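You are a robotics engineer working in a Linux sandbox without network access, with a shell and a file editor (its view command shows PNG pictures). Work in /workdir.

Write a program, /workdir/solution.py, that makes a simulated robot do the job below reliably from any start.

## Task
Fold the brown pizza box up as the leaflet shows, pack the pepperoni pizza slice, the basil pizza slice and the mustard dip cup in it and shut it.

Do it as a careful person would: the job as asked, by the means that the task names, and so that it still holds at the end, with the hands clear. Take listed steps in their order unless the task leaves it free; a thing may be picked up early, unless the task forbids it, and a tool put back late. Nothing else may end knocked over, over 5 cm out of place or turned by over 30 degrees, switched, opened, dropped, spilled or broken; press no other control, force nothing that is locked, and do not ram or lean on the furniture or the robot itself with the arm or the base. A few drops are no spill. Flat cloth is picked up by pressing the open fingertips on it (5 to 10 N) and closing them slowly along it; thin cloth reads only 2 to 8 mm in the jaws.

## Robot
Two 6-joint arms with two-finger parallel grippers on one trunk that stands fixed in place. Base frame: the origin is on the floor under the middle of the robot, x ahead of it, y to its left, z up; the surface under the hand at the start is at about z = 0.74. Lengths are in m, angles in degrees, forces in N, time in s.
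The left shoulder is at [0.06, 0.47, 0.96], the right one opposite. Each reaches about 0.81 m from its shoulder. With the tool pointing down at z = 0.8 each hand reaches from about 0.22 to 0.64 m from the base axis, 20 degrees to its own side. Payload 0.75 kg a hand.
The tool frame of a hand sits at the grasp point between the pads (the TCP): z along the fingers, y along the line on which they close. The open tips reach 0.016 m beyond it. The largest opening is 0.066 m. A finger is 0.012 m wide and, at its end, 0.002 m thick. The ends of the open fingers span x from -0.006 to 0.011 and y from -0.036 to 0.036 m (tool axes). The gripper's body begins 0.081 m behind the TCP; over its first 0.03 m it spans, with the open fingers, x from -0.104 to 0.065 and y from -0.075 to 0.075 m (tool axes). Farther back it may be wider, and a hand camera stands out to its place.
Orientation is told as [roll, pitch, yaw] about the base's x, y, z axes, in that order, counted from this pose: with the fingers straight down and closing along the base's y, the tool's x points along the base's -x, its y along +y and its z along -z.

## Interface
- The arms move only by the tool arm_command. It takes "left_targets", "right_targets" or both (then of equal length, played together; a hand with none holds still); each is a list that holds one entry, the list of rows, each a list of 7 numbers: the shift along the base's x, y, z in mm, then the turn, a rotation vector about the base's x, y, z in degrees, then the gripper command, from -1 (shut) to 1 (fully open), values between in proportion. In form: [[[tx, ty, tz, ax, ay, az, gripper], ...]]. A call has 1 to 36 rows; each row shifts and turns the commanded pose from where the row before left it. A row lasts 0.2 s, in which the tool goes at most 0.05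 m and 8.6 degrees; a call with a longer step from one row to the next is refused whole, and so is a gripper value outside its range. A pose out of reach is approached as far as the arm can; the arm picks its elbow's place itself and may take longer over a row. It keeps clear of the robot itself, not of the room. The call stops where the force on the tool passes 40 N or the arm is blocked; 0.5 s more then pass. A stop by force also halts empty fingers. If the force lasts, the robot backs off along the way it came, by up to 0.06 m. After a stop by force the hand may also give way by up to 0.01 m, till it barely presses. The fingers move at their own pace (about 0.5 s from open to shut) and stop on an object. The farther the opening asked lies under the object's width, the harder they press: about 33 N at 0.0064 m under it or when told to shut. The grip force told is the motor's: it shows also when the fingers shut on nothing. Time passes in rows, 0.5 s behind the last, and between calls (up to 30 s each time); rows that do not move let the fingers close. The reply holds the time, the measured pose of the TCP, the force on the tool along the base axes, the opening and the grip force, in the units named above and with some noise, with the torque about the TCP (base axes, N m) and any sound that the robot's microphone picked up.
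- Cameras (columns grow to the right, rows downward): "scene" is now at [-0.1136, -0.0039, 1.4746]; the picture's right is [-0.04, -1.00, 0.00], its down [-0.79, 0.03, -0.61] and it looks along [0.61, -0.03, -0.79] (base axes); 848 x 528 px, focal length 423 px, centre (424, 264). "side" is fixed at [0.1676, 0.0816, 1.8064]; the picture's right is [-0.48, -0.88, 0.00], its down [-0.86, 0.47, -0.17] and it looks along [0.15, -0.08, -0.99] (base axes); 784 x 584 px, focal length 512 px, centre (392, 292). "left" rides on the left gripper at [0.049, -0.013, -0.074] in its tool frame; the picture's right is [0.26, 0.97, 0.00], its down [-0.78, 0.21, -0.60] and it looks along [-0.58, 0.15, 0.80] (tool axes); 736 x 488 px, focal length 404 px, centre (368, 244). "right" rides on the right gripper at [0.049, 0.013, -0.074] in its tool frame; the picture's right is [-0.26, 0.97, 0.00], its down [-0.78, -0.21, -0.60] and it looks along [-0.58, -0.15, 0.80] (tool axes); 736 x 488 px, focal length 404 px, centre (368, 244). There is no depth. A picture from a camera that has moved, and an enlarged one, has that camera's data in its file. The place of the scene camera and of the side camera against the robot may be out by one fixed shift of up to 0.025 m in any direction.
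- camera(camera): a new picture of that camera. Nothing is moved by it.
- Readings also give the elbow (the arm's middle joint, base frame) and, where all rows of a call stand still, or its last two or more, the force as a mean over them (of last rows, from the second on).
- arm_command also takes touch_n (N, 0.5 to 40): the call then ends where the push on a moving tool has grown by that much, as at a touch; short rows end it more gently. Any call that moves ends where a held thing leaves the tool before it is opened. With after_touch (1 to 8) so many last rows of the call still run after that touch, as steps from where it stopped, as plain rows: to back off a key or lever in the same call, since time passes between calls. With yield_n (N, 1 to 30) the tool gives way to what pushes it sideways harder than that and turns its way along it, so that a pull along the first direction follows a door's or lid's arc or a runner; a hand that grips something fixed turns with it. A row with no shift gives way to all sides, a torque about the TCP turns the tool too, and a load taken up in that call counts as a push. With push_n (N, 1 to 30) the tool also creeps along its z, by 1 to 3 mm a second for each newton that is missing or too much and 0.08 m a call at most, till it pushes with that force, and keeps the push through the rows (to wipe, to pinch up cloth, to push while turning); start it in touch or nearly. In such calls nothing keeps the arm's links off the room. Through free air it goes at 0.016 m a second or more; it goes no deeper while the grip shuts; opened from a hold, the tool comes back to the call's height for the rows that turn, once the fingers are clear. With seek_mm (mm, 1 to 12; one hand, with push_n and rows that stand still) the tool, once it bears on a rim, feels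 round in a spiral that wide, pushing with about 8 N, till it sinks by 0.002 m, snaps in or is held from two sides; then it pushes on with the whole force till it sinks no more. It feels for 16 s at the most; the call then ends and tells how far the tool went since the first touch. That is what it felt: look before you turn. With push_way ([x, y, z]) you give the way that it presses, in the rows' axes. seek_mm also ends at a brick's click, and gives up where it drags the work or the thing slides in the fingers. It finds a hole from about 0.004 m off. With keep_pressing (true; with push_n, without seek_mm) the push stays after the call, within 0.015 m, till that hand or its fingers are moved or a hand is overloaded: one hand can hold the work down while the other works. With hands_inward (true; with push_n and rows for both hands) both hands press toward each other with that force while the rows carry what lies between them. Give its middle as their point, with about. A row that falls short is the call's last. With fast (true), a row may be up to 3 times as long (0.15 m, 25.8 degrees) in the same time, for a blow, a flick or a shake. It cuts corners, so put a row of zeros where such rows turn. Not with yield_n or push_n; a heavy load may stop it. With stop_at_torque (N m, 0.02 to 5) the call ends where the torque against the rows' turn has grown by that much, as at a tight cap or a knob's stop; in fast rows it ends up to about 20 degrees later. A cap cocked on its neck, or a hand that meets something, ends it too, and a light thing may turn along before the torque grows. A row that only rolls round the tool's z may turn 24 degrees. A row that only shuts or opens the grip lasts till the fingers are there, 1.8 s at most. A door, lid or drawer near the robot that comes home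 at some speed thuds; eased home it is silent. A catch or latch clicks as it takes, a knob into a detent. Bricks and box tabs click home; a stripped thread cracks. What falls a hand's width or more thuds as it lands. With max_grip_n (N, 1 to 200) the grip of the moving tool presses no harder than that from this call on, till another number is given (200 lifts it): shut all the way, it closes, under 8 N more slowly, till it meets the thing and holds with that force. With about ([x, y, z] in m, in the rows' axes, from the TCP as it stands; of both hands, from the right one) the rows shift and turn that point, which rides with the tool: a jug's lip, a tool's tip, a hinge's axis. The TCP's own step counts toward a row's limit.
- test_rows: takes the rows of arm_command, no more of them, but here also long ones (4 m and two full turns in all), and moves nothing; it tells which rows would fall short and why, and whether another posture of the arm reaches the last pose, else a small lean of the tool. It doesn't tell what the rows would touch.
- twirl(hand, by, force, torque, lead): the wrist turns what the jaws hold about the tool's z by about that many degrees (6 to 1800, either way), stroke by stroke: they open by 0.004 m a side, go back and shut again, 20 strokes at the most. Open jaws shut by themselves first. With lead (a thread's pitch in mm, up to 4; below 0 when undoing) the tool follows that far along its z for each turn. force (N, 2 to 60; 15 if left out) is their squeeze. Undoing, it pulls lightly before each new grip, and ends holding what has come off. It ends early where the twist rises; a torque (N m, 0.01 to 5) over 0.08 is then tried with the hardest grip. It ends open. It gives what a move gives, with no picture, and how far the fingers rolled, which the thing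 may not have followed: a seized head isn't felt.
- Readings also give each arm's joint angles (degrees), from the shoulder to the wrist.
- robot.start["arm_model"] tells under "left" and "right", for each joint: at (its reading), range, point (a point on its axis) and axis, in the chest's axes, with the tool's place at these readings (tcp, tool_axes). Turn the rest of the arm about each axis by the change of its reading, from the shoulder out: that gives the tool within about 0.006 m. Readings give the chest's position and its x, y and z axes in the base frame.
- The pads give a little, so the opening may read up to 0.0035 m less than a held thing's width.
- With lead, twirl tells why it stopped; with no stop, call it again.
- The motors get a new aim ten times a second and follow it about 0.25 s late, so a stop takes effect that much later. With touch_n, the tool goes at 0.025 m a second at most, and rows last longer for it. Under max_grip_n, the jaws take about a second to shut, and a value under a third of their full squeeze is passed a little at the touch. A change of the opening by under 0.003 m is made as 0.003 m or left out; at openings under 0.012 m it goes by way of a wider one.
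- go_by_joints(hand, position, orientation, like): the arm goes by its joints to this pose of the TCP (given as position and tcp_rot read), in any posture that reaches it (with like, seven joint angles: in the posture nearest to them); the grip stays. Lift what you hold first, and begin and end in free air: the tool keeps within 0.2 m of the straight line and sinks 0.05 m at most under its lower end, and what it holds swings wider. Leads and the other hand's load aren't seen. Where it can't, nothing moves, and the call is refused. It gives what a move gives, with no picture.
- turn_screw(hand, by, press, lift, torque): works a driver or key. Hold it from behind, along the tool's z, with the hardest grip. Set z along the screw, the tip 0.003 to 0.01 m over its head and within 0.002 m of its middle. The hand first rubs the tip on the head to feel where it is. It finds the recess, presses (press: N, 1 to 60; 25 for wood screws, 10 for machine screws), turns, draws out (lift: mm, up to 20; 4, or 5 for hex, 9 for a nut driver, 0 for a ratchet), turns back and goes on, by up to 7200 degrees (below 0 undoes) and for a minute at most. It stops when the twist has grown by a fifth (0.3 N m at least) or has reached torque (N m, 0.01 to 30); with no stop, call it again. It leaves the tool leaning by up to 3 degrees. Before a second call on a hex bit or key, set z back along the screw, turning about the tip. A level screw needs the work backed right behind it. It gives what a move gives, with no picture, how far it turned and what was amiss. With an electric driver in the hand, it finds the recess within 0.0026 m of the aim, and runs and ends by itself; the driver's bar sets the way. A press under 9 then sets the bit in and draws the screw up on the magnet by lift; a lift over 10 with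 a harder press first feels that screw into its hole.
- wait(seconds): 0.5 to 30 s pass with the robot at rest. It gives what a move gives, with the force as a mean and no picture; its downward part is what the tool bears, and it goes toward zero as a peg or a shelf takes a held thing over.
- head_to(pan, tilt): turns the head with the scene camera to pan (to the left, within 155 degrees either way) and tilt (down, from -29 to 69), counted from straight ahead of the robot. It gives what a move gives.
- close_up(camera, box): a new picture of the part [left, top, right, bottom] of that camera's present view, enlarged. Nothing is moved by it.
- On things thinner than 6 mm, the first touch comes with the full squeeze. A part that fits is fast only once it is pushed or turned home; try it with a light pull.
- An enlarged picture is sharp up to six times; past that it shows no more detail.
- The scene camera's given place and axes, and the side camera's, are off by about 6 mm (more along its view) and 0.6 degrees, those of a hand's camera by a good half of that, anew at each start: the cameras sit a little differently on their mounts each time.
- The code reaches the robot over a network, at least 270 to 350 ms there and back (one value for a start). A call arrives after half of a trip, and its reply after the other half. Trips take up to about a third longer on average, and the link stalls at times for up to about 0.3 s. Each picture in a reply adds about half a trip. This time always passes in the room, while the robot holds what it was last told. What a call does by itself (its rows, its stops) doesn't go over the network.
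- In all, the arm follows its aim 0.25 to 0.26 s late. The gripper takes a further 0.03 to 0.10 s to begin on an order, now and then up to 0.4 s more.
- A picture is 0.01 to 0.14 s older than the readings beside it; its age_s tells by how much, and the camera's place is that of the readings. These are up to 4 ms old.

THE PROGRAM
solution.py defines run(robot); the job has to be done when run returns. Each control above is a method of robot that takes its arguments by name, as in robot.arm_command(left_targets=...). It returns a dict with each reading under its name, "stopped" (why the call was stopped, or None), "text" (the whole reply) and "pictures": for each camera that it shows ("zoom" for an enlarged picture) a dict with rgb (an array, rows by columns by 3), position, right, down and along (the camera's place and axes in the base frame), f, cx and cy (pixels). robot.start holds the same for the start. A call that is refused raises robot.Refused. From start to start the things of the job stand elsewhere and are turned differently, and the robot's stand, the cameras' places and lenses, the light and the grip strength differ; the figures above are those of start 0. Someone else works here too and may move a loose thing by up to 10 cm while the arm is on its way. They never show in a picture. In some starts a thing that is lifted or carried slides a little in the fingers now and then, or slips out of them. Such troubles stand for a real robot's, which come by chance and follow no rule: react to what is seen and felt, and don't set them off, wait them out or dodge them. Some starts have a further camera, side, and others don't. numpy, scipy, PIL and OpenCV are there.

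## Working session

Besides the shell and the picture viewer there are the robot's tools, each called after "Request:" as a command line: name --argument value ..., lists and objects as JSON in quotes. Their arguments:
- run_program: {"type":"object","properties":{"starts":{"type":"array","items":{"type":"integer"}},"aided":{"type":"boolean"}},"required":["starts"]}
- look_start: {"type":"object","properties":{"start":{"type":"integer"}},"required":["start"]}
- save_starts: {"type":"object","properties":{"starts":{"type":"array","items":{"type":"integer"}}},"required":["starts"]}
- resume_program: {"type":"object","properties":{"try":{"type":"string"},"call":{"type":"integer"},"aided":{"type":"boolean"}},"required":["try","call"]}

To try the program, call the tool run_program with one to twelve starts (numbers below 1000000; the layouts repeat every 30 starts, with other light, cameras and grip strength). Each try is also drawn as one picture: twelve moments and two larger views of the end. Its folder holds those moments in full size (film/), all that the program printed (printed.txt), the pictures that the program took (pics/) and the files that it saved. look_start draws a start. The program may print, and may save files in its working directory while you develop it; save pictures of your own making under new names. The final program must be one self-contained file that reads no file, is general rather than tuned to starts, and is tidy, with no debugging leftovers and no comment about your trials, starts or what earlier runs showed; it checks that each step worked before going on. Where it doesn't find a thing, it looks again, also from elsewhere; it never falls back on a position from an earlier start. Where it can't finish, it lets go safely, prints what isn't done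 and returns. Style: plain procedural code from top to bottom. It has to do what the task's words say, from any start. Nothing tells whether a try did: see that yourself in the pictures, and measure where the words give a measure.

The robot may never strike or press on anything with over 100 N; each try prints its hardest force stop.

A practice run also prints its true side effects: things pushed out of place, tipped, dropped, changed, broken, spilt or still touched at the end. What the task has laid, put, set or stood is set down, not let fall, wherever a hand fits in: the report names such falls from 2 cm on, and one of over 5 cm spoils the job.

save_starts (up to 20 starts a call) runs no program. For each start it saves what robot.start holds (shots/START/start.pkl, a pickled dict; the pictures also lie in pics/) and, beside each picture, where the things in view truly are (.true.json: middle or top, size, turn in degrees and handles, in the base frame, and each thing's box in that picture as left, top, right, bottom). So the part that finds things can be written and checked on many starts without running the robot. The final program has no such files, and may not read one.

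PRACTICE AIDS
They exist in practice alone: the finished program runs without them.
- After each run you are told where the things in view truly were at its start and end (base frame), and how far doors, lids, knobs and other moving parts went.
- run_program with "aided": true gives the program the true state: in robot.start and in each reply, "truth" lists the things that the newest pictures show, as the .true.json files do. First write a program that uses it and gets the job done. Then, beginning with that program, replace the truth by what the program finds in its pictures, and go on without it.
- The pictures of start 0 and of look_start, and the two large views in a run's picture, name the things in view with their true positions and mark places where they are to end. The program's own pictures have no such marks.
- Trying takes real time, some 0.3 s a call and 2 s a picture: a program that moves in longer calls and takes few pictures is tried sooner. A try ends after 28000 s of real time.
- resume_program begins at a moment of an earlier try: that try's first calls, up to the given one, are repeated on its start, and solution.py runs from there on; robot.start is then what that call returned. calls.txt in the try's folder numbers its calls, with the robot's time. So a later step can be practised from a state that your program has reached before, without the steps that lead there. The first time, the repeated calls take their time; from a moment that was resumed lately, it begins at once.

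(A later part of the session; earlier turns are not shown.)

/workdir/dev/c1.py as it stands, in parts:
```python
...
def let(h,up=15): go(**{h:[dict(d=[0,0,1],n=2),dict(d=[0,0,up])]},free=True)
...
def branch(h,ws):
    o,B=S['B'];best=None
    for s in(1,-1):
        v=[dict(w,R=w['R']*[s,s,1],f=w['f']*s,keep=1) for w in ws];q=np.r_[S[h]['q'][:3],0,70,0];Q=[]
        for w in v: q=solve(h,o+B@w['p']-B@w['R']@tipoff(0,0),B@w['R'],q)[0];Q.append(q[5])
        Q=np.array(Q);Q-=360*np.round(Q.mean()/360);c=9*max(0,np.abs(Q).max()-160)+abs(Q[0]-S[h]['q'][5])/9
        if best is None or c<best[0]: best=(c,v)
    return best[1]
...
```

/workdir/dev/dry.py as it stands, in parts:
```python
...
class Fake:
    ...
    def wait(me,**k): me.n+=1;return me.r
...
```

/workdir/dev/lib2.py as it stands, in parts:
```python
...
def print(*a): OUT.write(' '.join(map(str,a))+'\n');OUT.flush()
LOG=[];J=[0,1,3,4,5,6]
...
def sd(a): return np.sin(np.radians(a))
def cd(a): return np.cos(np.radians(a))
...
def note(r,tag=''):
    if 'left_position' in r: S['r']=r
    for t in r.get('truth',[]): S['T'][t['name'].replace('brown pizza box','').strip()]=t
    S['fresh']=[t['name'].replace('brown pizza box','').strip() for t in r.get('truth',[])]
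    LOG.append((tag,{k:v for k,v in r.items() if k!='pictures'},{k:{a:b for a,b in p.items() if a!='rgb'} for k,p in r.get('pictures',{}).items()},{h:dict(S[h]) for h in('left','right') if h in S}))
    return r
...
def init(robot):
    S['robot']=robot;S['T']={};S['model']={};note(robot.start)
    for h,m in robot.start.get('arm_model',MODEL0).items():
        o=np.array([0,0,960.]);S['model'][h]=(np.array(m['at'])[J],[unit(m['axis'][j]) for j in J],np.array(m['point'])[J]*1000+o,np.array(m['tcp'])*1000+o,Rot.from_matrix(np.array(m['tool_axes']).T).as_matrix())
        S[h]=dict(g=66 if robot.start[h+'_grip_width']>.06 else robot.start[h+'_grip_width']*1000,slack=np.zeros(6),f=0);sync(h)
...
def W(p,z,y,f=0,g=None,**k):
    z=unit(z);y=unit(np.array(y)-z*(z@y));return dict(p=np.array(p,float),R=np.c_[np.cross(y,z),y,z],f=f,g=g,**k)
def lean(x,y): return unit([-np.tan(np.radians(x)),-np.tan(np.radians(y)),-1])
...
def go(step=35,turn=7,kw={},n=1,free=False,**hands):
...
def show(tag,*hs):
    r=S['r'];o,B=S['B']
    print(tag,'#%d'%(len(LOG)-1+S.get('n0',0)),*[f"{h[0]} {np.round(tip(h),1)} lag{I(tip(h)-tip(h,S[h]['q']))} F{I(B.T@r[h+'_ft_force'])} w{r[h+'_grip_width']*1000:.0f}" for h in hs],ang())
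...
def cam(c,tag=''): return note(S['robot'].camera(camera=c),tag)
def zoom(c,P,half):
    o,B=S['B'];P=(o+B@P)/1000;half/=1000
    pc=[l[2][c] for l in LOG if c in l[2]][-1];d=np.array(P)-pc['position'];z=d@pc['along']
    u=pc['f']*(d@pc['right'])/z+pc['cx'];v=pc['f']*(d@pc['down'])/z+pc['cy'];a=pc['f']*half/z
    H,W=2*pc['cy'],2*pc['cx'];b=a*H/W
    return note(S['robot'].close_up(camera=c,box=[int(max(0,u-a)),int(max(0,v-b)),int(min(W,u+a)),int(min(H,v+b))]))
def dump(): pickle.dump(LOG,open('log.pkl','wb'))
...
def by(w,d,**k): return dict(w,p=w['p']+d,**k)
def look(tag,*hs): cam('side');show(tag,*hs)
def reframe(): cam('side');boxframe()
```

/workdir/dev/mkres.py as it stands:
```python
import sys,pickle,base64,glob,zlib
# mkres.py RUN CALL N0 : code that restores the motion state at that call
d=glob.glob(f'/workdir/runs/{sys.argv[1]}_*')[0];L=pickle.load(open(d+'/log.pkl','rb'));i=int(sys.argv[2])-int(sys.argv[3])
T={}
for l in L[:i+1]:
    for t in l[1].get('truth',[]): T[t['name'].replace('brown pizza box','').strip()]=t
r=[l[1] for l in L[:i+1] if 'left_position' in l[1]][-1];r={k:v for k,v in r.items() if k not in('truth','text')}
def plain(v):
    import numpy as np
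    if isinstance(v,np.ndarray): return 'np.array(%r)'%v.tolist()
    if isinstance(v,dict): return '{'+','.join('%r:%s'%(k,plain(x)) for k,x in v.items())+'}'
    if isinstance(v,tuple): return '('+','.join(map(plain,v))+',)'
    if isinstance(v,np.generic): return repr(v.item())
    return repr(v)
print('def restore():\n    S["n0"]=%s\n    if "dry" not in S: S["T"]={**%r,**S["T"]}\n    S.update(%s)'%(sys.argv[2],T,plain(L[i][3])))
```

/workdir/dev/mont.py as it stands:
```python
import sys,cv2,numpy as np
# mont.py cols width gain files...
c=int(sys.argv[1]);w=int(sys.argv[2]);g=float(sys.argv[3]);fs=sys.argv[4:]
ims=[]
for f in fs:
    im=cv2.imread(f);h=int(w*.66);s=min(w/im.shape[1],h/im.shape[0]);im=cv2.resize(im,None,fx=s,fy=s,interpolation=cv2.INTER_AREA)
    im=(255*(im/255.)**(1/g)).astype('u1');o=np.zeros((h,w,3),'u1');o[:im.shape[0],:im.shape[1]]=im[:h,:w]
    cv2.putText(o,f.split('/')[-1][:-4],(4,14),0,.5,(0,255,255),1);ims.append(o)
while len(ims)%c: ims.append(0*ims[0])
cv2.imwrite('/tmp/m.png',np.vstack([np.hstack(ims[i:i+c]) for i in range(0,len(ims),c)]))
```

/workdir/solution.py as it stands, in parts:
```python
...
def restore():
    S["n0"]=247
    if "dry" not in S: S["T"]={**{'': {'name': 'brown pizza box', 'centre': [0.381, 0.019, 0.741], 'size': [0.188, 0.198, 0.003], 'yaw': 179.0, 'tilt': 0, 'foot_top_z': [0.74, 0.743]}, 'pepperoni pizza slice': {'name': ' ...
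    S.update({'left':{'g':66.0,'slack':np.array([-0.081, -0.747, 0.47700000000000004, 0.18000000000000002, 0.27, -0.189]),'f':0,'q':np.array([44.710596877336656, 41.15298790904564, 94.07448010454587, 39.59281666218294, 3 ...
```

```bash
cd /workdir && ./o
```

```text
lid [(41.3, True), (16.8, True), (13.1, True)]
pinched #254 r [ 116.5 -217.6  166.4] lag(-1 1 -1) F(-5 0 1) w2 bw?=41 fw=89 iw=90 lbe=86 lfe=90 ls=90 l=16 lf=13 rbe=87 rs=89 wt=89 box(0 0 1) 0 t0
top #256 r [  78.4 -199.2  178.3] lag(2 -2 -2) F(6 3 -2) w2 llw=115 l=14 lf=-18 box(-1 -0 1) 0 t0
rest #261 r [ 100.2 -246.7  260.9] lag(0 0 0) F(-1 -1 -2) w30 llw=67 l?=13 lf=-4 box(-1 -0 1) 0 t0
lid [(40.7, True), (12.9, False), (-4.3, True)]
in #265 r [  97.  -226.5  154.7] lag(0 0 0) F(1 -0 2) w54  box(0 0 1) 0 t0
B0 #267 r [  89.9 -160.3  186.5] lag(0 -0 -0) F(0 0 -2) w48 bw=56 lbe=87 l=19 box(0 0 1) 0 t0
B1 #269 r [  84.5 -160.5  187.2] lag(3 -5 -1) F(-3 -1 -1) w39 bw=55 llw=84 box(-1 -1 1) 0 t0
B2 #271 r [  81.5 -161.8  187.5] lag(5 -6 -0) F(-0 -3 0) w31 bw=54 llw=94 l=20 box(-2 -1 1) -1 t0
B3 #274 r [  78.5 -166.2  186.6] lag(6 -7 -0) F(-2 -3 0) w20 llw=110 box(-3 -2 1) -2 t0
  ( stopped in row 3 (right hand): the held thing left the tool;
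B4 #277 r [  76.3 -166.1  188.7] lag(5 -3 3) F(-1 -2 -3) w12 bw=57 llw=126 l=18 box(-5 -3 2) -3 t1
  ( stopped in row 3 (right hand): the held thing left the tool;
B5 #280 r [  74.6 -165.2  193.6] lag(4 -1 8) F(-2 -2 -2) w7 bw=58 llw=141 l=17 box(-7 -4 4) -3 t1
rest #285 r [ 112.2 -284.7  241. ] lag(0 0 0) F(1 -1 -1) w55 bw=32 lbe=86 llw=82 box(-13 6 1) -4 t0
=== wing 285
lid [(32.0, True), (17.1, False), (-3.7, True)]
pinched #290 r [-119.7 -243.1  147.8] lag(-2 0 1) F(3 3 -0) w2 l=14 box(-1 -0 1) -0 t0
top #292 r [ -79.2 -222.3  163.7] lag(-3 2 1) F(-4 -2 2) w2 l=19 lf=-19 rbe=86 rlw=116 box(0 0 2) -0 t0
rest #297 r [-101.7 -284.3  238.1] lag(0 0 0) F(0 0 -2) w30 bw=36 l?=12 lf=-5 rlw=67 box(0 0 1) -0 t0
lid [(36.3, True), (12.5, False), (-4.9, True)]
in #301 r [ -94.2 -240.5  138.2] lag(0 0 0) F(-2 -2 1) w55  box(0 0 1) -0 t0
B0 #303 r [ -90.4 -121.5  192.1] lag(-1 1 -1) F(-2 -3 -0) w49 bw=64 lbe=88 l=23 lf=-4 box(1 0 1) -0 t0
B1 #305 r [ -82.3 -116.8  192.8] lag(-1 0 -0) F(-2 -3 -1) w38 bw=66 rlw=73 box(5 1 2) 2 t0
B2 #307 r [ -75.4 -117.1  193.4] lag(1 0 0) F(-1 -4 0) w31 bw=72 l=24 rlw=68 box(8 3 1) 3 t0
B3 #310 r [ -73.9 -119.8  193.5] lag(-1 1 0) F(-2 -4 -1) w19 bw=70 rlw=67 box(11 3 2) 4 t0
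B4 #312 r [ -72.2 -123.6  193.6] lag(-1 1 1) F(-2 -4 -0) w10 bw=68 box(15 3 1) 5 t0
B5 #314 r [ -70.8 -125.5  193.6] lag(-1 1 1) F(-1 -5 -0) w6 bw=67 rbe=88 box(17 4 1) 6 t0
rest #319 r [-110.6 -301.8  219.5] lag(0 0 0) F(0 0 -2) w55 bw=42 lbe=86 rbe=87 box(23 4 1) 10 t0
=== wing 319
lid [(42.0, True), (23.9, False), (-4.1, True)]
pinched #324 r [  -0.6 -216.9  219.5] lag(-1 2 1) F(1 -0 0) w2 lbe=87 l=17 box(0 0 2) -0 t0
twisted #327 r [   0.1 -274.3  149.9] lag(0 0 3) F(-1 -2 -1) w2 l=14 lf=116 rbe=86 box(-1 -2 1) -0 t0
rest #331 r [   1.  -229.6  290.2] lag(0 0 0) F(3 4 1) w60 bw=41 lbe=86 l=16 lf=69 box(-1 -2 1) -0 t0
=== flap 331
lid [(40.8, True), (15.6, True), (68.9, True)]
REACH right 0 [ 15.6  42.9  54.4  47.9 124.   -1.2] [  10.  -266.8  248.1]
STOP None
ght joints allow a turn about the tool's z of: [150.0, -190.0]
chest position: [-0.0001, -0.0, 0.96]
chest axes: [[1.0, 0.0, 0.0001], [0.0, 1.0, 0.0], [-0.0001, 0.0, 1.0]]
head pan, tilt: [-2.4, 52.4]
stop #334 r [   2.  -242.1  275. ] lag(-8 -0 82) F(-6 -3 -2) w57  box(0 0 1) -1 t0
    ~~^^^^^^^^^^^^^^^^^^^^^^^^^^^^^^^^^^^^^^^^^^^^^^^^^^^^^^^^^^^^^^^^^^^^^^
  File "solution.py", line 106, in go
    print('STOP',r['stopped']);print(r['text'][-200:]);show('stop',*hands);dump();raise SystemError
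                                                                                  ^^^^^^^^^^^^^^^^^
SystemError
```

```bash
cd /workdir && python3 - <<'E'
import pickle,numpy as np
L=pickle.load(open('runs/048_start0/log.pkl','rb'))
for i,l in enumerate(L):
    r=l[1]
    if 'left_position' in r and 262<=i+247<=322: print(i+247,np.round(np.array(r['left_position'])*1000,1),r['left_ft_force'],r['right_grip_force'],(r['stopped'] or '')[:20])
E
python3 dev/mont.py 3 620 1.4 $(ls runs/048_start0/pics/*zoom.png) $(ls runs/048_start0/pics/*scene.png | sed -n '13,15p')
```

```text
264 [379.4  61.8 757.6] [1.5, -1.1, 9.8] 0.1 
266 [379.4  61.8 757.6] [1.7, -1.2, 10.7] 0.3 
268 [379.1  61.6 757.6] [0.0, -0.8, 11.4] 0.6 
270 [378.   60.7 757.6] [-0.6, -0.1, 11.7] 1.1 
273 [377.4  60.5 757.5] [0.7, -0.2, 10.9] 3.8 
275 [377.   59.8 757.8] [0.2, 0.3, 3.6] 10.6 stopped in row 3 (ri
276 [376.6  59.8 758. ] [1.7, -2.0, 6.6] 8.8 
278 [376.1  59.4 758.8] [0.4, -0.1, 2.6] 21.4 stopped in row 3 (ri
279 [375.7  59.4 758.8] [1.9, -2.2, 5.5] 9.5 
282 [375.6  59.7 758.8] [0.9, -0.8, 5.9] 9.5 
283 [376.7  61.9 758. ] [0.8, -0.4, 2.7] 0.0 
288 [376.7  62.  758. ] [0.0, -0.3, 4.3] 0.1 
289 [376.3  61.7 758. ] [1.0, -1.1, 4.0] 33.0 
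291 [376.8  62.3 758. ] [1.9, -0.6, 2.5] 33.2 
294 [376.8  62.3 758. ] [1.3, -0.5, 3.6] 33.0 
295 [376.4  61.9 758.1] [0.0, -0.6, 3.8] 0.1 
296 [376.4  62.  758. ] [0.5, 0.7, 3.1] 0.1 
300 [376.3  62.  758. ] [0.4, -0.4, 4.4] 0.1 
302 [376.6  62.4 758.1] [1.2, -1.0, 3.1] 0.1 
304 [377.1  62.6 758.2] [1.0, -0.7, 3.8] 0.9 
306 [377.8  62.9 758.1] [0.3, 0.1, 0.7] 0.1 
309 [377.9  63.1 758. ] [0.7, -0.7, 0.8] 0.1 
311 [378.   63.2 758. ] [1.5, 0.2, 0.3] 0.0 
313 [378.   63.3 758. ] [-0.1, 0.3, 1.6] 0.1 
316 [378.   63.4 757.8] [0.4, -0.3, 4.7] 0.1 
317 [378.1  63.9 758.2] [0.2, 0.3, 3.3] 0.1 
322 [378.1  64.  758.1] [0.6, -0.3, 4.4] 0.1 
```

View /tmp/m.png

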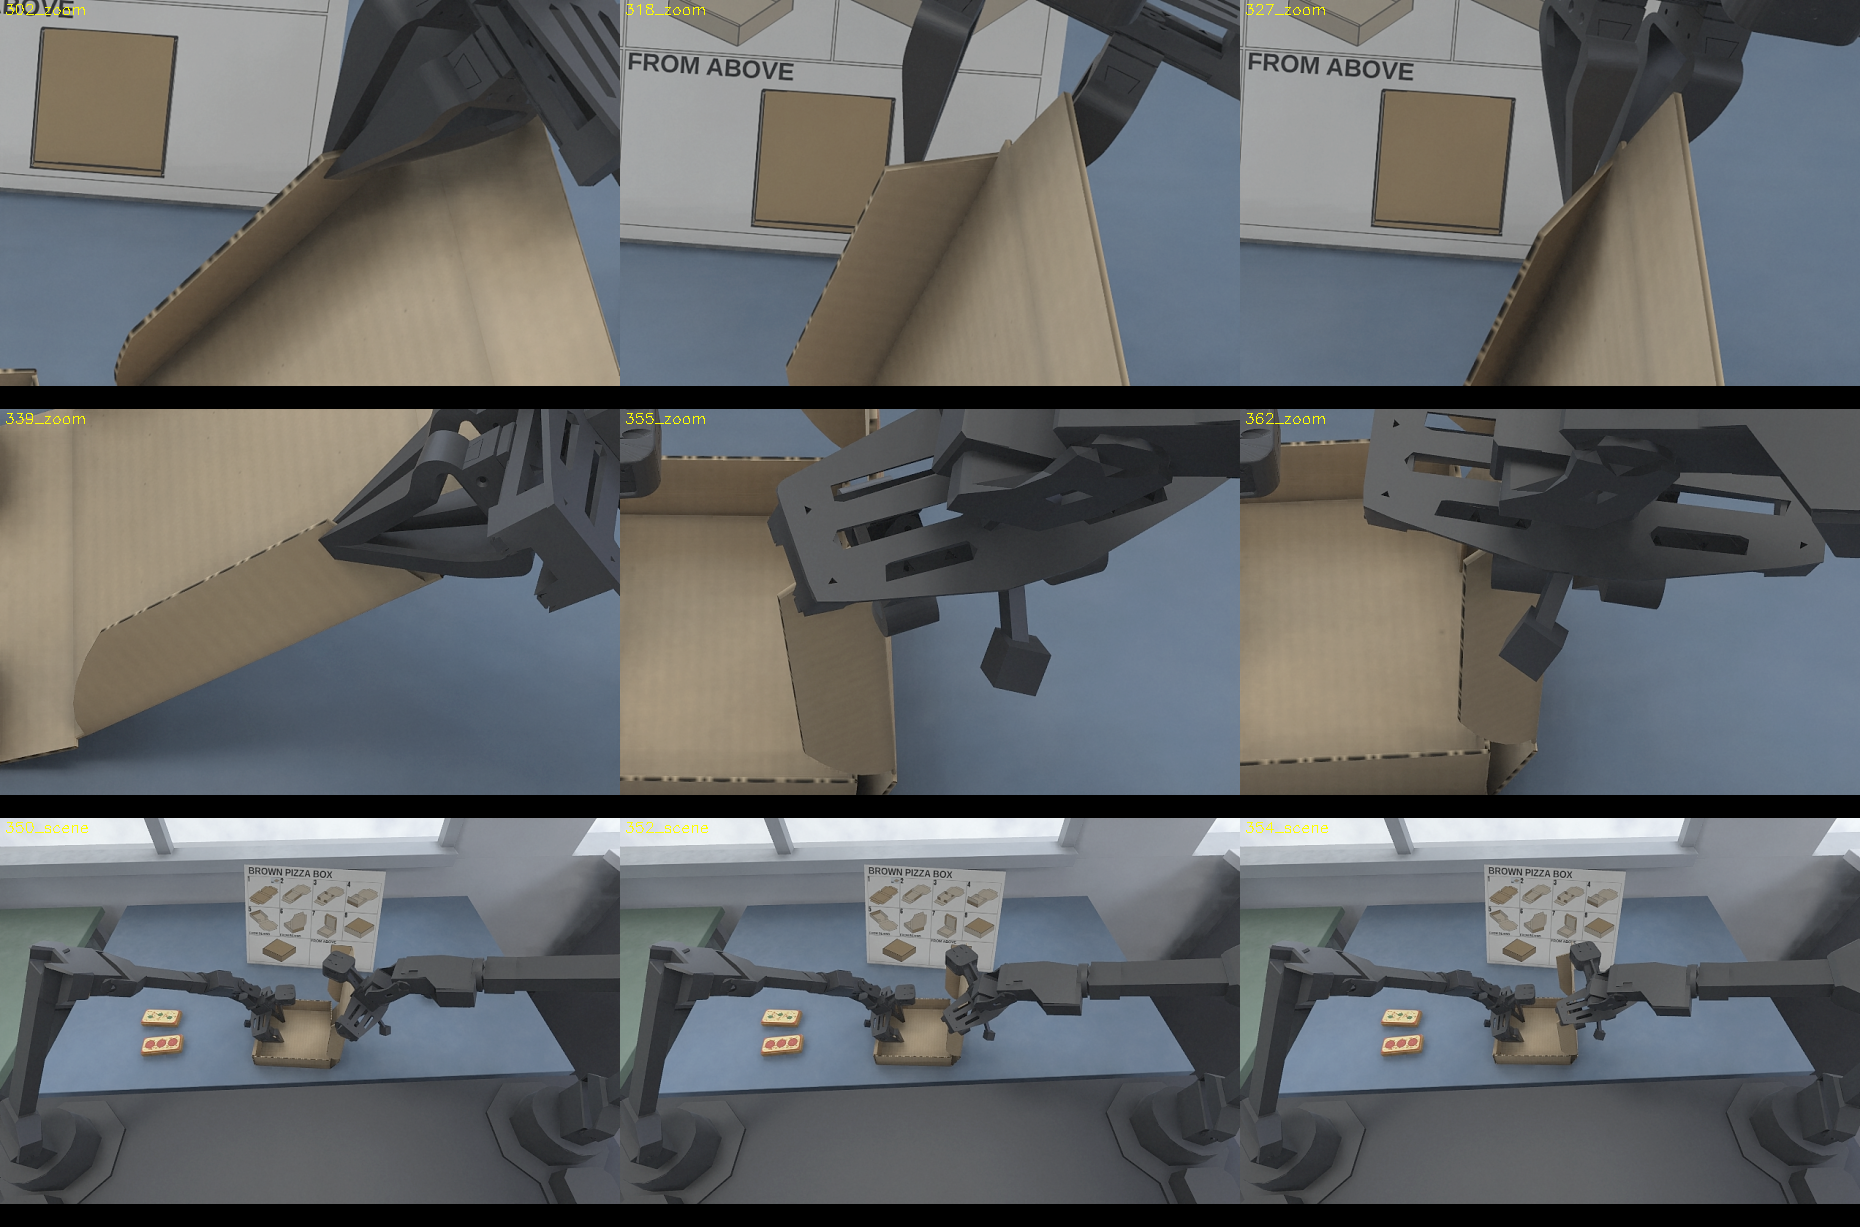

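```bash
cd /workdir && cat > dev/e15.py <<'E'
def E(a): return -Y*cd(a)+Z*sd(a)
def chain(b,l):
    c1=np.array([0,-99,1.5])+48*E(b);return c1,c1+188*E(b+l)
def lidnow(dry=(41,16,80)):
    cam('scene');f=S['fresh'];reframe();f=f+S['fresh'];b,l,fl=[S['T'][n]['now'] for n in('back wall','lid','lid flap')]
    if 'dry' in S: return dry
    if 'lid' not in f and 'lid flap' in f:
        o,B=S['B'];d=B.T@(np.array(S['T']['lid flap']['pivot'])*1000-o)-chain(b,l)[0];l=np.degrees(np.arctan2(d[2],-d[1]))-b
    print('lid',b,round(l),fl,[n in f for n in('back wall','lid','lid flap')]);return b,l,fl
def both(tag,h): cam('scene');f=S['fresh'];cam('side');S['fresh']+=f;show(tag,h)
def flap(h,top=130):
    b,l,f=lidnow((41,16,0))
    def G(b,l,f,ga,g=0): return W(chain(b,l)[1]+17*E(b+l+f),-E(b+l+f)*cd(ga)+X*sd(ga),E(b+l+f+90),g=g)
    def path(*K): return [G(*(np.array(a)+(np.array(b)-a)*t)) for a,b in zip(K,K[1:]) for t in np.linspace(0,1,int(np.abs(np.array(b)-a).sum()/9)+2)[1:]]
    tw=path((b,l,f,5),(b,l,60,20),(24,6,top,25));bk=path((24,6,top,25),(44,18,70,25))
    ws=branch(h,[G(b,l,f,5)]+tw+bk)
    go(**{h:[by(ws[0],70*E(b+l),g=60),dict(ws[0],g=60,step=15)]},free=True)
    go(**{h:dict(ws[0],n=3)},kw=dict(max_grip_n=200));look('pinched',h)
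    go(**{h:ws[1:-len(bk)]},turn=8.4);both('twisted',h);note(S['robot'].wait(seconds=8))
    go(**{h:ws[-len(bk):]+[dict(ws[-1],g=50,n=2),by(ws[-1],50*E(132),g=50),by(ws[0],110*E(b+l)+40*Z,g=66)]},turn=8.4,free=True);both('rest',h)
def wing(h,sx,top=150):
    b,l,f=lidnow();e,n=E(b+l),E(b+l+90);u=sx*X;H=chain(b,l)[0]+89.5*u
    def rad(a): return u*cd(a)+n*sd(a)
    def G(a): ga=np.interp(a,[50,130],[0,35]);return W(H+159*e+28*rad(a),-e*cd(ga)-rad(a)*sd(ga),rad(a+90),g=0)
    ws=branch(h,[G(a) for a in np.linspace(0,top,21)])
    go(**{h:[by(ws[0],110*e,g=46),by(ws[0],30*e,g=46),dict(ws[0],g=46,step=15)]},free=True)
    go(**{h:dict(ws[0],n=3)},kw=dict(max_grip_n=200));look('pinched',h)
    go(**{h:ws[1:17]},turn=8.4);both('120',h)
    go(**{h:ws[17:19]},turn=8.4);both('135',h)
    go(**{h:ws[19:]},turn=8.4);both('top',h);zoom('scene',H+140*e,120);note(S['robot'].wait(seconds=10));both('held',h)
    go(**{h:ws[:11:-1]+[dict(ws[12],g=24,n=2),by(ws[12],100*e+15*n,g=24)]},turn=8.4,free=True);both('rest',h)
def run(robot):
    init(robot);restore();cam('scene');reframe();S.update(hold='left',N=17)
    go(left=dict(F=[0,0,-17]))
    wing('right',1);print('=== wing',len(LOG)-1+S['n0'])
    wing('right',-1);print('=== wing',len(LOG)-1+S['n0'])
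    flap('right');print('=== flap',len(LOG)-1+S['n0'])
    cam('scene');zoom('scene',[0,-80,80],250)
    dump()
E
(cat dev/lib2.py dev/c1.py dev/e15.py; python3 dev/mkres.py 046 247 231) > solution.py; python3 dev/dry.py 0 379 15
```

```text
left [ 44.7  41.2  94.1  39.6  31.3 -83.1] [ 44.7  41.2  94.1  39.6  31.3 -83.1]
right [  10.8  -29.3   67.5  -49.3   32.5 -161.1] [ 62.9  41.3 138.5  39.9 107.7  66.6]
59 calls 182 rows
```

Request:
resume_program --try "046_start0" --call 247 --aided true

```text
start 0: the program ran to its end; ended at 531 s after 60 calls; force stops 0; side effects: pizza box is still touched; pizza box roll is still touched; picture: runs/049_start0/film.png
truly, at the start (base frame, m): brown pizza box middle [0.387, 0.065, 0.741], turned 176.0 degrees; pepperoni pizza slice middle [0.351, 0.388, 0.75], turned -86.0 degrees; brown pizza box inside top [0.386, 0.063, 0.743], turned 176.0 degrees; basil pizza slice middle [0.444, 0.413, 0.75], turned 85.0 degrees; mustard dip cup middle [0.506, -0.392, 0.754], turned 157.0 degrees; brown pizza box right back ear middle [0.259, -0.049, 0.741], turned to 0.0 degrees (shut 90.0, open 0.0); brown pizza box back wall middle [0.377, -0.058, 0.741], turned to -0.0 degrees (shut 90.0, open 0.0); brown pizza box right lid wing middle [0.26, -0.171, 0.741], turned to 0.0 degrees (shut 90.0, open 0.0); brown pizza box right side middle [0.269, 0.074, 0.741], turned to 0.0 degrees (shut 90.0, open 0.0); brown pizza box lid middle [0.368, -0.176, 0.741], turned to 0.0 degrees (shut 90.0, open 0.0); brown pizza box left back ear middle [0.495, -0.067, 0.741], turned to 0.0 degrees (shut 90.0, open 0.0); brown pizza box inner wall middle [0.4, 0.242, 0.741], turned to 0.0 degrees (shut 90.0, open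 0.0); brown pizza box wall top middle [0.398, 0.215, 0.741], turned to -0.0 degrees (shut 90.0, open 0.0); brown pizza box front wall middle [0.396, 0.188, 0.741], turned to -0.0 degrees (shut 90.0, open 0.0); brown pizza box left lid wing middle [0.476, -0.188, 0.741], turned to 0.0 degrees (shut 90.0, open 0.0); brown pizza box lid flap middle [0.359, -0.289, 0.741], turned to 0.0 degrees (shut 90.0, open 0.0)
truly, at the end (base frame, m): brown pizza box middle [0.379, 0.019, 0.741], turned 179.0 degrees; pepperoni pizza slice middle [0.351, 0.388, 0.75], turned -86.0 degrees; brown pizza box inside top [0.379, 0.017, 0.743], turned 179.0 degrees; basil pizza slice middle [0.444, 0.413, 0.75], turned 85.0 degrees; mustard dip cup middle [0.506, -0.392, 0.754], turned 157.0 degrees; brown pizza box inner wall middle [0.381, 0.111, 0.766], turned to 90.2 degrees (shut 90.0, open 0.0); brown pizza box front wall middle [0.381, 0.118, 0.766], turned to 89.4 degrees (shut 90.0, open 0.0); brown pizza box wall top middle [0.381, 0.115, 0.79], turned to 89.0 degrees (shut 90.0, open 0.0); brown pizza box left front ear middle [0.446, 0.113, 0.766], turned to 89.6 degrees (shut 90.0, open 0.0); brown pizza box left side middle [0.473, 0.017, 0.766], turned to 89.7 degrees (shut 90.0, open 0.0); brown pizza box right side middle [0.285, 0.02, 0.766], turned to 89.1 degrees (shut 90.0, open 0.0); brown pizza box left back ear middle [0.445, -0.08, 0.766], turned to 86.3 degrees (shut 90.0, open 0.0); brown pizza box right back ear middle [0.31, -0.078, 0.766], turned to 86.5 degrees (shut 90.0, open 0.0); brown pizza box back wall middle [0.377, -0.101, 0.754], turned to 31.6 degrees (shut 90.0, open 0.0); brown pizza box lid flap middle [0.375, -0.237, 0.923], turned to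 73.9 degrees (shut 90.0, open 0.0); brown pizza box lid middle [0.376, -0.185, 0.836], turned to 16.2 degrees (shut 90.0, open 0.0)
truly, parts that move: brown pizza box right back ear turns from 90 (shut) to 0 (open) degrees: 0 at the start, 0 to 86.6 on the way, 86.5 at the end; brown pizza box back wall turns from 90 (shut) to 0 (open) degrees: -0 at the start, -0 to 41.3 on the way, 31.6 at the end; brown pizza box right lid wing turns from 90 (shut) to 0 (open) degrees: 0 at the start, 0 to 148.6 on the way, 88.8 at the end; brown pizza box right side turns from 90 (shut) to 0 (open) degrees: 0 at the start, 0 to 89.2 on the way, 89.1 at the end; brown pizza box lid turns from 90 (shut) to 0 (open) degrees: 0 at the start, 0 to 24.1 on the way, 16.2 at the end; brown pizza box left back ear turns from 90 (shut) to 0 (open) degrees: 0 at the start, 0 to 86.3 on the way, 86.3 at the end; brown pizza box inner wall turns from 90 (shut) to 0 (open) degrees: 0 at the start, 0 to 90.2 on the way, 90.2 at the end; brown pizza box wall top turns from 90 (shut) to 0 (open) degrees: -0 at the start, -0 to 89 on the way, 89 at the end
```

```bash
cd /workdir && ./o; python3 dev/mont.py 3 620 1.4 $(ls $(ls -d runs/*/ | tail -1)pics/*zoom.png)
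```

```text
lid 41.3 17 13.1 [True, True, True]
pinched #255 r [ 117.8 -219.7  167.7] lag(0 -1 -0) F(-4 -2 1) w2 bw?=41 fw=89 iw=90 lbe=86 lfe=90 ls=90 l=17 lf=13 rbe=87 rs=89 wt=89 box(0 0 1) 0 t0
120 #258 r [  74.8 -195.9  180.9] lag(-1 3 -0) F(4 5 0) w2 llw=119 l=23 box(-1 -1 1) -1 t0
135 #261 r [  69.8 -203.2  177.2] lag(0 -1 -1) F(4 2 1) w2 llw=134 l=22 lf=8 box(-2 -1 1) -1 t0
top #264 r [  66.3 -211.3  173.8] lag(1 -4 -2) F(3 2 1) w2 llw=146 l=18 lf=-26 box(-2 -1 1) 0 t0
held #268 r [  65.7 -212.1  174.3] lag(0 -5 -1) F(3 2 -2) w2 llw=147 l=15 box(-2 -0 1) -1 t0
rest #271 r [  89.7 -235.3  274. ] lag(0 0 0) F(1 -1 -2) w24 llw=88 lf=-12 box(-1 -0 1) 0 t0
=== wing 271
lid 40.7 12 -11.7 [True, False, True]
pinched #276 r [-117.7 -231.6  162.4] lag(-0 -0 3) F(3 2 -0) w2 l=13 box(0 0 1) -0 t0
120 #279 r [ -79.7 -207.5  176.8] lag(-4 4 3) F(-5 -1 -1) w2 l=24 rlw=118 box(-1 -0 1) -0 t0
135 #282 r [ -73.2 -211.4  175.1] lag(-4 4 4) F(-5 -1 1) w2 rlw=132 box(0 0 1) -0 t0
top #285 r [ -68.  -219.6  170.4] lag(-3 1 2) F(-3 -2 4) w2 l=22 lf=-23 rlw=148 box(0 0 1) -0 t0
held #289 r [ -67.6 -221.9  169. ] lag(-2 -2 1) F(-3 -3 3) w2 lf=-21 rlw=149 box(0 0 1) -0 t0
rest #292 r [ -89.7 -255.9  267.8] lag(0 0 0) F(-0 0 -2) w24 lf=-8 rbe=86 rlw=89 box(0 0 1) 1 t0
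=== wing 292
lid 41.0 13 -8.1 [True, False, True]
pinched #297 r [   0.2 -258.9  197.2] lag(0 -0 1) F(5 1 -0) w2 l=13 lf=-9 box(0 0 1) -0 t0
twisted #300 r [  -0.2 -287.2  123.4] lag(-0 2 3) F(-1 0 0) w2 l=12 lf=127 box(-1 -0 1) -0 t0
rest #305 r [  -0.2 -323.   326.5] lag(0 0 0) F(3 -0 1) w65 bw=32 l=16 lf=74 box(-1 -0 1) -0 t0
=== flap 305
```

View /tmp/m.png

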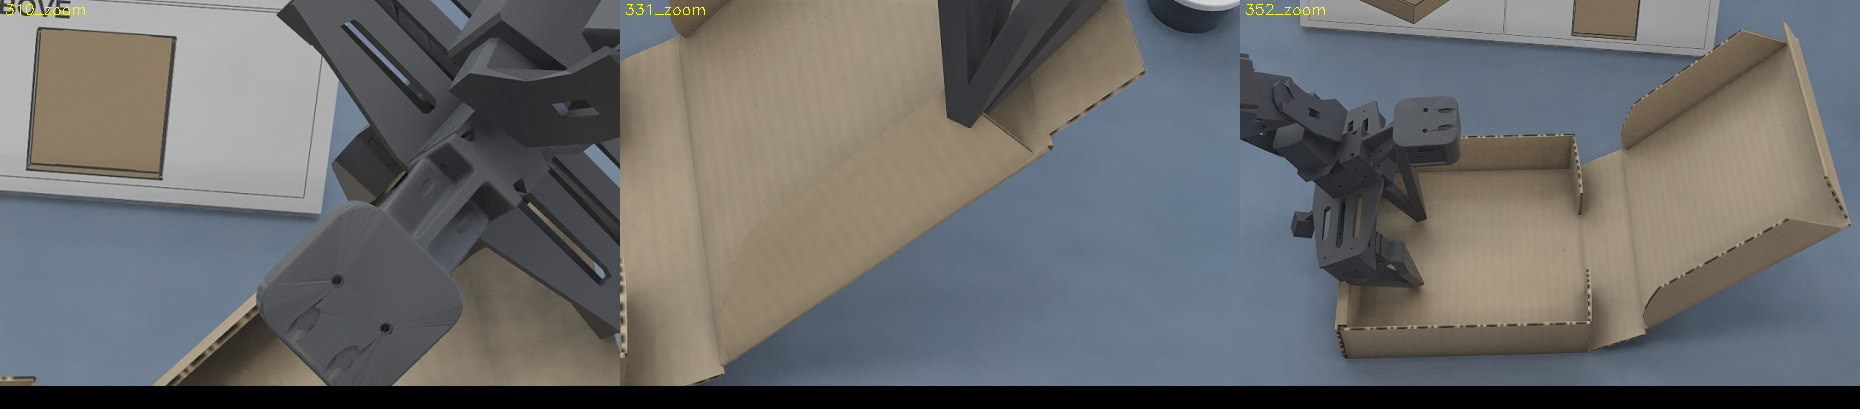

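```bash
cd /workdir && python3 - <<'E'
s=open('dev/e15.py').read()
s=s[:s.index("def flap(")]+'''def shut(h,o):
    b,l,f=lidnow((32,16,74))
    v=W([0,99,53],lean(0,22),X,g=50)
    go(**{o:[by(v,[0,10,40]),by(v,[0,0,6]),by(v,[0,0,-1],step=3),by(v,[0,0,-1],F=[0,0,-8],n=2)]});both('anchor',o)
    def P(b,l,s,k=0,F=0):
        t=np.interp(b+l,[50,110,170],[50,45,25]);return W(chain(b,l)[0]+s*E(b+l)-(k+2.5)*E(b+l+90),lean(0,-t),X,g=50,F=F*E(b+l+90))
    w=P(b,l,175,22);go(**{h:[by(w,[0,-70,60]),by(w,[0,-25,0]),w]},free=True)
    go(**{h:[P(b,l,170,3),P(b+12,l+4,150),P(b+26,l+7,120),P(72,26,95),P(82,28,70)]},step=12);both('110',h)
    for b,l,s,F in((90,33,55,1),(90,45,50,2),(90,55,50,2.5),(90,65,50,3),(90,72,50,3)):
        go(**{h:P(b,l,s,0,F)},n=3);both('%d'%l,h)
        if l in(45,65): zoom('scene',[0,0,50],170)
    go(**{h:P(90,78,50,0,7)},n=4);both('land',h);zoom('scene',[0,0,50],170)
    go(**{o:[by(v,[0,0,3],n=2),by(v,[0,-6,4],n=2,F=[0,-2,0])]});both('tuck',o)
    go(**{o:by(v,[0,-12,4],n=3,F=[0,-4,0])});both('tuck',o);zoom('scene',[0,0,50],170)
    go(**{h:P(90,82,50,0,8)},n=3);both('down',h)
    go(**{o:[by(v,[0,5,8],n=3),by(v,[0,30,60])]});both('out',o)
    go(**{h:P(90,90,50,0,9)},n=4);both('home',h);zoom('scene',[0,0,50],170)
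    v=W([0,72,53],lean(0,15),X,g=50)
    go(**{o:[by(v,[0,0,30]),by(v,[0,0,2]),dict(v,F=[0,0,-10],n=3)]});both('press',o)
    note(S['robot'].wait(seconds=12))
    go(**{h:[dict(F=[0,0,0],n=2),dict(d=[0,-40,80])]},free=True);both('right off',h)
    go(**{o:[dict(F=[0,0,0],n=2),dict(d=[0,0,20],step=4),dict(d=[0,80,80])]},free=True);both('left off',o);zoom('scene',[0,0,50],170)
    note(S['robot'].wait(seconds=10));both('later',o)
def run(robot):
    init(robot);restore();cam('scene');reframe();S.update(hold='left',N=17)
    let('left',90)
    shut('right','left')
    dump()
'''
open('dev/e16.py','w').write(s)
E
(cat dev/lib2.py dev/c1.py dev/e16.py; python3 dev/mkres.py 049 305 247) > solution.py; python3 dev/dry.py 0 379 19
```

```text
left [ 37.2  17.3  89.5  11.9  31.3 -83.1] [ 45.8  41.2 101.8  39.6  57.6 -59.9]
right [ -4.2 -10.1  90.4  23.2  31.3  -2.6] [ 48.3  36.4 133.7  70.6  77.4 126.7]
64 calls 112 rows
```

Request:
resume_program --try "049_start0" --call 305 --aided true

```text
start 0: the program crashed; ended at 557 s after 23 calls; force stops 1, the hardest at 40 N; side effects: pizza box roll is still touched; pizza box lid is still touched; picture: runs/050_start0/film.png
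truly, at the start (base frame, m): brown pizza box middle [0.387, 0.065, 0.741], turned 176.0 degrees; pepperoni pizza slice middle [0.351, 0.388, 0.75], turned -86.0 degrees; brown pizza box inside top [0.386, 0.063, 0.743], turned 176.0 degrees; basil pizza slice middle [0.444, 0.413, 0.75], turned 85.0 degrees; mustard dip cup middle [0.506, -0.392, 0.754], turned 157.0 degrees; brown pizza box right back ear middle [0.259, -0.049, 0.741], turned to 0.0 degrees (shut 90.0, open 0.0); brown pizza box back wall middle [0.377, -0.058, 0.741], turned to -0.0 degrees (shut 90.0, open 0.0); brown pizza box right lid wing middle [0.26, -0.171, 0.741], turned to 0.0 degrees (shut 90.0, open 0.0); brown pizza box right side middle [0.269, 0.074, 0.741], turned to 0.0 degrees (shut 90.0, open 0.0); brown pizza box lid middle [0.368, -0.176, 0.741], turned to 0.0 degrees (shut 90.0, open 0.0); brown pizza box left back ear middle [0.495, -0.067, 0.741], turned to 0.0 degrees (shut 90.0, open 0.0); brown pizza box inner wall middle [0.4, 0.242, 0.741], turned to 0.0 degrees (shut 90.0, open 0.0); brown pizza box wall top middle [0.398, 0.215, 0.741], turned to -0.0 degrees (shut 90.0, open 0.0); brown pizza box front wall middle [0.396, 0.188, 0.741], turned to -0.0 degrees (shut 90.0, open 0.0); brown pizza box left lid wing middle [0.476, -0.188, 0.741], turned to 0.0 degrees (shut 90.0, open 0.0); brown pizza box lid flap middle [0.359, -0.289, 0.741], turned to 0.0 degrees (shut 90.0, open 0.0)
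truly, at the end (base frame, m): brown pizza box middle [0.391, 0.031, 0.741], turned -180.0 degrees; pepperoni pizza slice middle [0.351, 0.388, 0.75], turned -86.0 degrees; basil pizza slice middle [0.444, 0.413, 0.75], turned 85.0 degrees; mustard dip cup middle [0.506, -0.392, 0.754], turned 157.0 degrees; brown pizza box wall top middle [0.391, 0.127, 0.79], turned to 89.0 degrees (shut 90.0, open 0.0); brown pizza box lid middle [0.392, -0.016, 0.869], turned to 32.3 degrees (shut 90.0, open 0.0); brown pizza box front wall middle [0.391, 0.13, 0.766], turned to 89.5 degrees (shut 90.0, open 0.0); brown pizza box inner wall middle [0.391, 0.123, 0.766], turned to 90.2 degrees (shut 90.0, open 0.0); brown pizza box right front ear middle [0.326, 0.126, 0.766], turned to 89.7 degrees (shut 90.0, open 0.0); brown pizza box back wall middle [0.392, -0.068, 0.766], turned to 90.7 degrees (shut 90.0, open 0.0); brown pizza box right lid wing middle [0.302, 0.001, 0.861], turned to 88.7 degrees (shut 90.0, open 0.0); brown pizza box left lid wing middle [0.482, 0.002, 0.861], turned to 87.8 degrees (shut 90.0, open 0.0); brown pizza box right back ear middle [0.324, -0.063, 0.766], turned to 94.4 degrees (shut 90.0, open 0.0); brown pizza box left back ear middle [0.459, -0.062, 0.766], turned to 94.3 degrees (shut 90.0, open 0.0); brown pizza box lid flap middle [0.391, 0.053, 0.941], turned to 75.7 degrees (shut 90.0, open 0.0); brown pizza box right side middle [0.297, 0.03, 0.766], turned to 89.1 degrees (shut 90.0, open 0.0)
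truly, parts that move: brown pizza box right back ear turns from 90 (shut) to 0 (open) degrees: 0 at the start, 0 to 95 on the way, 94.4 at the end; brown pizza box back wall turns from 90 (shut) to 0 (open) degrees: -0 at the start, -0 to 90.7 on the way, 90.7 at the end; brown pizza box right lid wing turns from 90 (shut) to 0 (open) degrees: 0 at the start, 0 to 148.6 on the way, 88.7 at the end; brown pizza box right side turns from 90 (shut) to 0 (open) degrees: 0 at the start, 0 to 89.2 on the way, 89.1 at the end; brown pizza box lid turns from 90 (shut) to 0 (open) degrees: 0 at the start, 0 to 32.8 on the way, 32.3 at the end; brown pizza box left back ear turns from 90 (shut) to 0 (open) degrees: 0 at the start, 0 to 95 on the way, 94.3 at the end; brown pizza box inner wall turns from 90 (shut) to 0 (open) degrees: 0 at the start, 0 to 90.2 on the way, 90.2 at the end; brown pizza box wall top turns from 90 (shut) to 0 (open) degrees: -0 at the start, -0 to 89 on the way, 89 at the end
Traceback (most recent call last):
  File "solution.py", line 263, in run
    shut('right','left')
    ~~~~^^^^^^^^^^^^^^^^
  File "solution.py", line 246, in shut
    go(**{h:P(b,l,s,0,F)},n=3);both('%d'%l,h)
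    ~~^^^^^^^^^^^^^^^^^^^^^^^^
  File "solution.py", line 106, in go
    print('STOP',r['stopped']);print(r['text'][-200:]);show('stop',*hands);dump();raise SystemError
                                                                                  ^^^^^^^^^^^^^^^^^
SystemError
```

```bash
cd /workdir && ./o; python3 dev/mont.py 3 620 1.4 $(ls $(ls -d runs/*/ | tail -1)pics/*zoom.png)
```

```text
lid 31.6 16 73.9 [True, True, True]
anchor #313 l [-1.8 99.5 50.4] lag(-2 1 -2) F(2 -1 14) w50 bw=32 fw=89 iw=90 lbe=86 lfe=90 llw?=88 ls=90 l=16 lf=74 rbe=86 rlw?=89 rs=89 wt=89 box(0 0 1) 0 t0
110 #317 r [  1.4 -85.4 116.2] lag(1 -1 1) F(-2 -2 0) w49 bw=84 lbe=89 l=27 rbe=89 box(0 0 2) 0 t0
33 #320 r [  0.6 -70.5  99.5] lag(1 1 3) F(-4 -5 4) w49 bw=90 lbe=90 l=33 rbe=90 box(0 0 1) 0 t0
45 #323 r [  5.4 -66.7  99.6] lag(5 -1 13) F(-7 -14 19) w50 bw=91 lf=75 box(4 4 1) 1 t0
55 #327 r [  9.7 -63.  100. ] lag(10 -4 20) F(-11 -21 25) w50 lbe=93 l=32 lf=76 rbe=93 rfe=90 box(8 8 1) 1 t0
STOP stopped in row 3 (right hand): the force on the tool passed its limit at 40 N (the readings are from after the stop); the commanded pose is now the measured one
4]
stops so far: 1, the hardest at 40 N
stopped in row 3 (right hand): the force on the tool passed its limit at 40 N (the readings are from after the stop); the commanded pose is now the measured one
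stop #328 r [ 14.  -59.8 100.9] lag(14 -5 28) F(1 1 1) w49 lbe=95 rbe=95 box(12 12 1) 1 t0
    ~~^^^^^^^^^^^^^^^^^^^^^^^^
  File "solution.py", line 106, in go
    print('STOP',r['stopped']);print(r['text'][-200:]);show('stop',*hands);dump();raise SystemError
                                                                                  ^^^^^^^^^^^^^^^^^
SystemError
```

View /tmp/m.png

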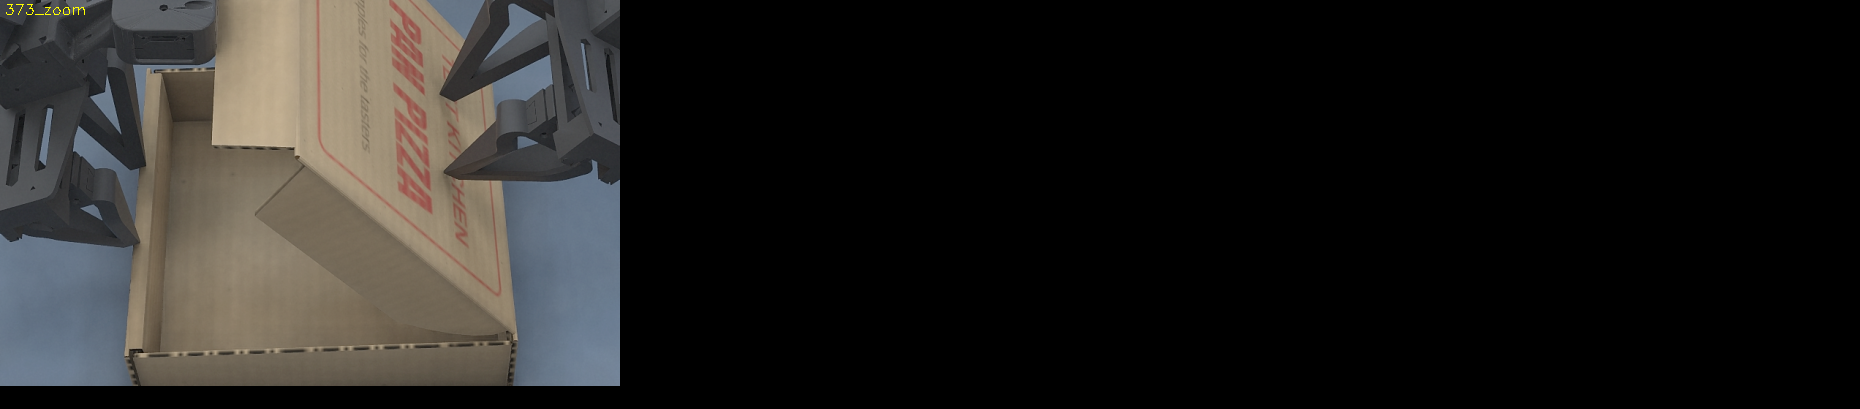

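```bash
cd /workdir && sed -i 's/v=W(\[0,99,53\],lean(0,22),X,g=50)/v=W([0,101,55],lean(0,40),X,g=50)/; s/by(v,\[0,-12,4\],n=3/by(v,[0,-12,5],n=3/' dev/e16.py && (cat dev/lib2.py dev/c1.py dev/e16.py; python3 dev/mkres.py 049 305 247) > solution.py; python3 dev/dry.py 0 379 19
```

```text
left [  29.6   17.3   89.5   11.9   31.3 -114.9] [ 45.8  41.2 110.6  61.2  57.6 -59.9]
right [ -4.2 -10.1  90.4  23.2  31.3  -2.6] [ 48.3  36.4 133.7  70.6  77.4 126.7]
64 calls 117 rows
```

Request:
resume_program --try "049_start0" --call 305 --aided true

```text
start 0: the program ran to its end; ended at 612 s after 64 calls; force stops 0; side effects: none; picture: runs/051_start0/film.png
truly, at the start (base frame, m): brown pizza box middle [0.387, 0.065, 0.741], turned 176.0 degrees; pepperoni pizza slice middle [0.351, 0.388, 0.75], turned -86.0 degrees; brown pizza box inside top [0.386, 0.063, 0.743], turned 176.0 degrees; basil pizza slice middle [0.444, 0.413, 0.75], turned 85.0 degrees; mustard dip cup middle [0.506, -0.392, 0.754], turned 157.0 degrees; brown pizza box right back ear middle [0.259, -0.049, 0.741], turned to 0.0 degrees (shut 90.0, open 0.0); brown pizza box back wall middle [0.377, -0.058, 0.741], turned to -0.0 degrees (shut 90.0, open 0.0); brown pizza box right lid wing middle [0.26, -0.171, 0.741], turned to 0.0 degrees (shut 90.0, open 0.0); brown pizza box right side middle [0.269, 0.074, 0.741], turned to 0.0 degrees (shut 90.0, open 0.0); brown pizza box lid middle [0.368, -0.176, 0.741], turned to 0.0 degrees (shut 90.0, open 0.0); brown pizza box left back ear middle [0.495, -0.067, 0.741], turned to 0.0 degrees (shut 90.0, open 0.0); brown pizza box inner wall middle [0.4, 0.242, 0.741], turned to 0.0 degrees (shut 90.0, open 0.0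); brown pizza box wall top middle [0.398, 0.215, 0.741], turned to -0.0 degrees (shut 90.0, open 0.0); brown pizza box front wall middle [0.396, 0.188, 0.741], turned to -0.0 degrees (shut 90.0, open 0.0); brown pizza box left lid wing middle [0.476, -0.188, 0.741], turned to 0.0 degrees (shut 90.0, open 0.0); brown pizza box lid flap middle [0.359, -0.289, 0.741], turned to 0.0 degrees (shut 90.0, open 0.0)
truly, at the end (base frame, m): brown pizza box middle [0.38, 0.027, 0.741], turned 178.0 degrees; pepperoni pizza slice middle [0.351, 0.388, 0.75], turned -86.0 degrees; basil pizza slice middle [0.444, 0.413, 0.75], turned 85.0 degrees; mustard dip cup middle [0.506, -0.392, 0.754], turned 157.0 degrees; brown pizza box lid flap middle [0.382, 0.09, 0.911], turned to -4.3 degrees (shut 90.0, open 0.0); brown pizza box lid middle [0.379, -0.002, 0.844], turned to 62.4 degrees (shut 90.0, open 0.0); brown pizza box back wall middle [0.377, -0.075, 0.765], turned to 82.1 degrees (shut 90.0, open 0.0); brown pizza box wall top middle [0.382, 0.123, 0.79], turned to 88.9 degrees (shut 90.0, open 0.0); brown pizza box right back ear middle [0.31, -0.067, 0.766], turned to 89.0 degrees (shut 90.0, open 0.0); brown pizza box right lid wing middle [0.29, 0.014, 0.83], turned to 88.7 degrees (shut 90.0, open 0.0); brown pizza box left back ear middle [0.444, -0.071, 0.766], turned to 89.1 degrees (shut 90.0, open 0.0); brown pizza box left lid wing middle [0.47, 0.009, 0.83], turned to 87.8 degrees (shut 90.0, open 0.0); brown pizza box front wall middle [0.382, 0.126, 0.766], turned to 89.4 degrees (shut 90.0, open 0.0); brown pizza box inner wall middle [0.382, 0.119, 0.766], turned to 90.3 degrees (shut 90.0, open 0.0); brown pizza box right front ear middle [0.317,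 0.125, 0.766], turned to 89.6 degrees (shut 90.0, open 0.0); brown pizza box right side middle [0.286, 0.03, 0.766], turned to 89.4 degrees (shut 90.0, open 0.0)
truly, parts that move: brown pizza box right back ear turns from 90 (shut) to 0 (open) degrees: 0 at the start, 0 to 90.1 on the way, 89 at the end; brown pizza box back wall turns from 90 (shut) to 0 (open) degrees: -0 at the start, -0 to 90.6 on the way, 82.1 at the end; brown pizza box right lid wing turns from 90 (shut) to 0 (open) degrees: 0 at the start, 0 to 88.8 on the way, 88.7 at the end; brown pizza box right side turns from 90 (shut) to 0 (open) degrees: 0 at the start, 0 to 89.4 on the way, 89.4 at the end; brown pizza box lid turns from 90 (shut) to 0 (open) degrees: 0 at the start, 0 to 93.6 on the way, 62.4 at the end; brown pizza box left back ear turns from 90 (shut) to 0 (open) degrees: 0 at the start, 0 to 90.1 on the way, 89.1 at the end; brown pizza box inner wall turns from 90 (shut) to 0 (open) degrees: 0 at the start, 0 to 90.3 on the way, 90.3 at the end; brown pizza box wall top turns from 90 (shut) to 0 (open) degrees: -0 at the start, -0 to 89 on the way, 88.9 at the end
```

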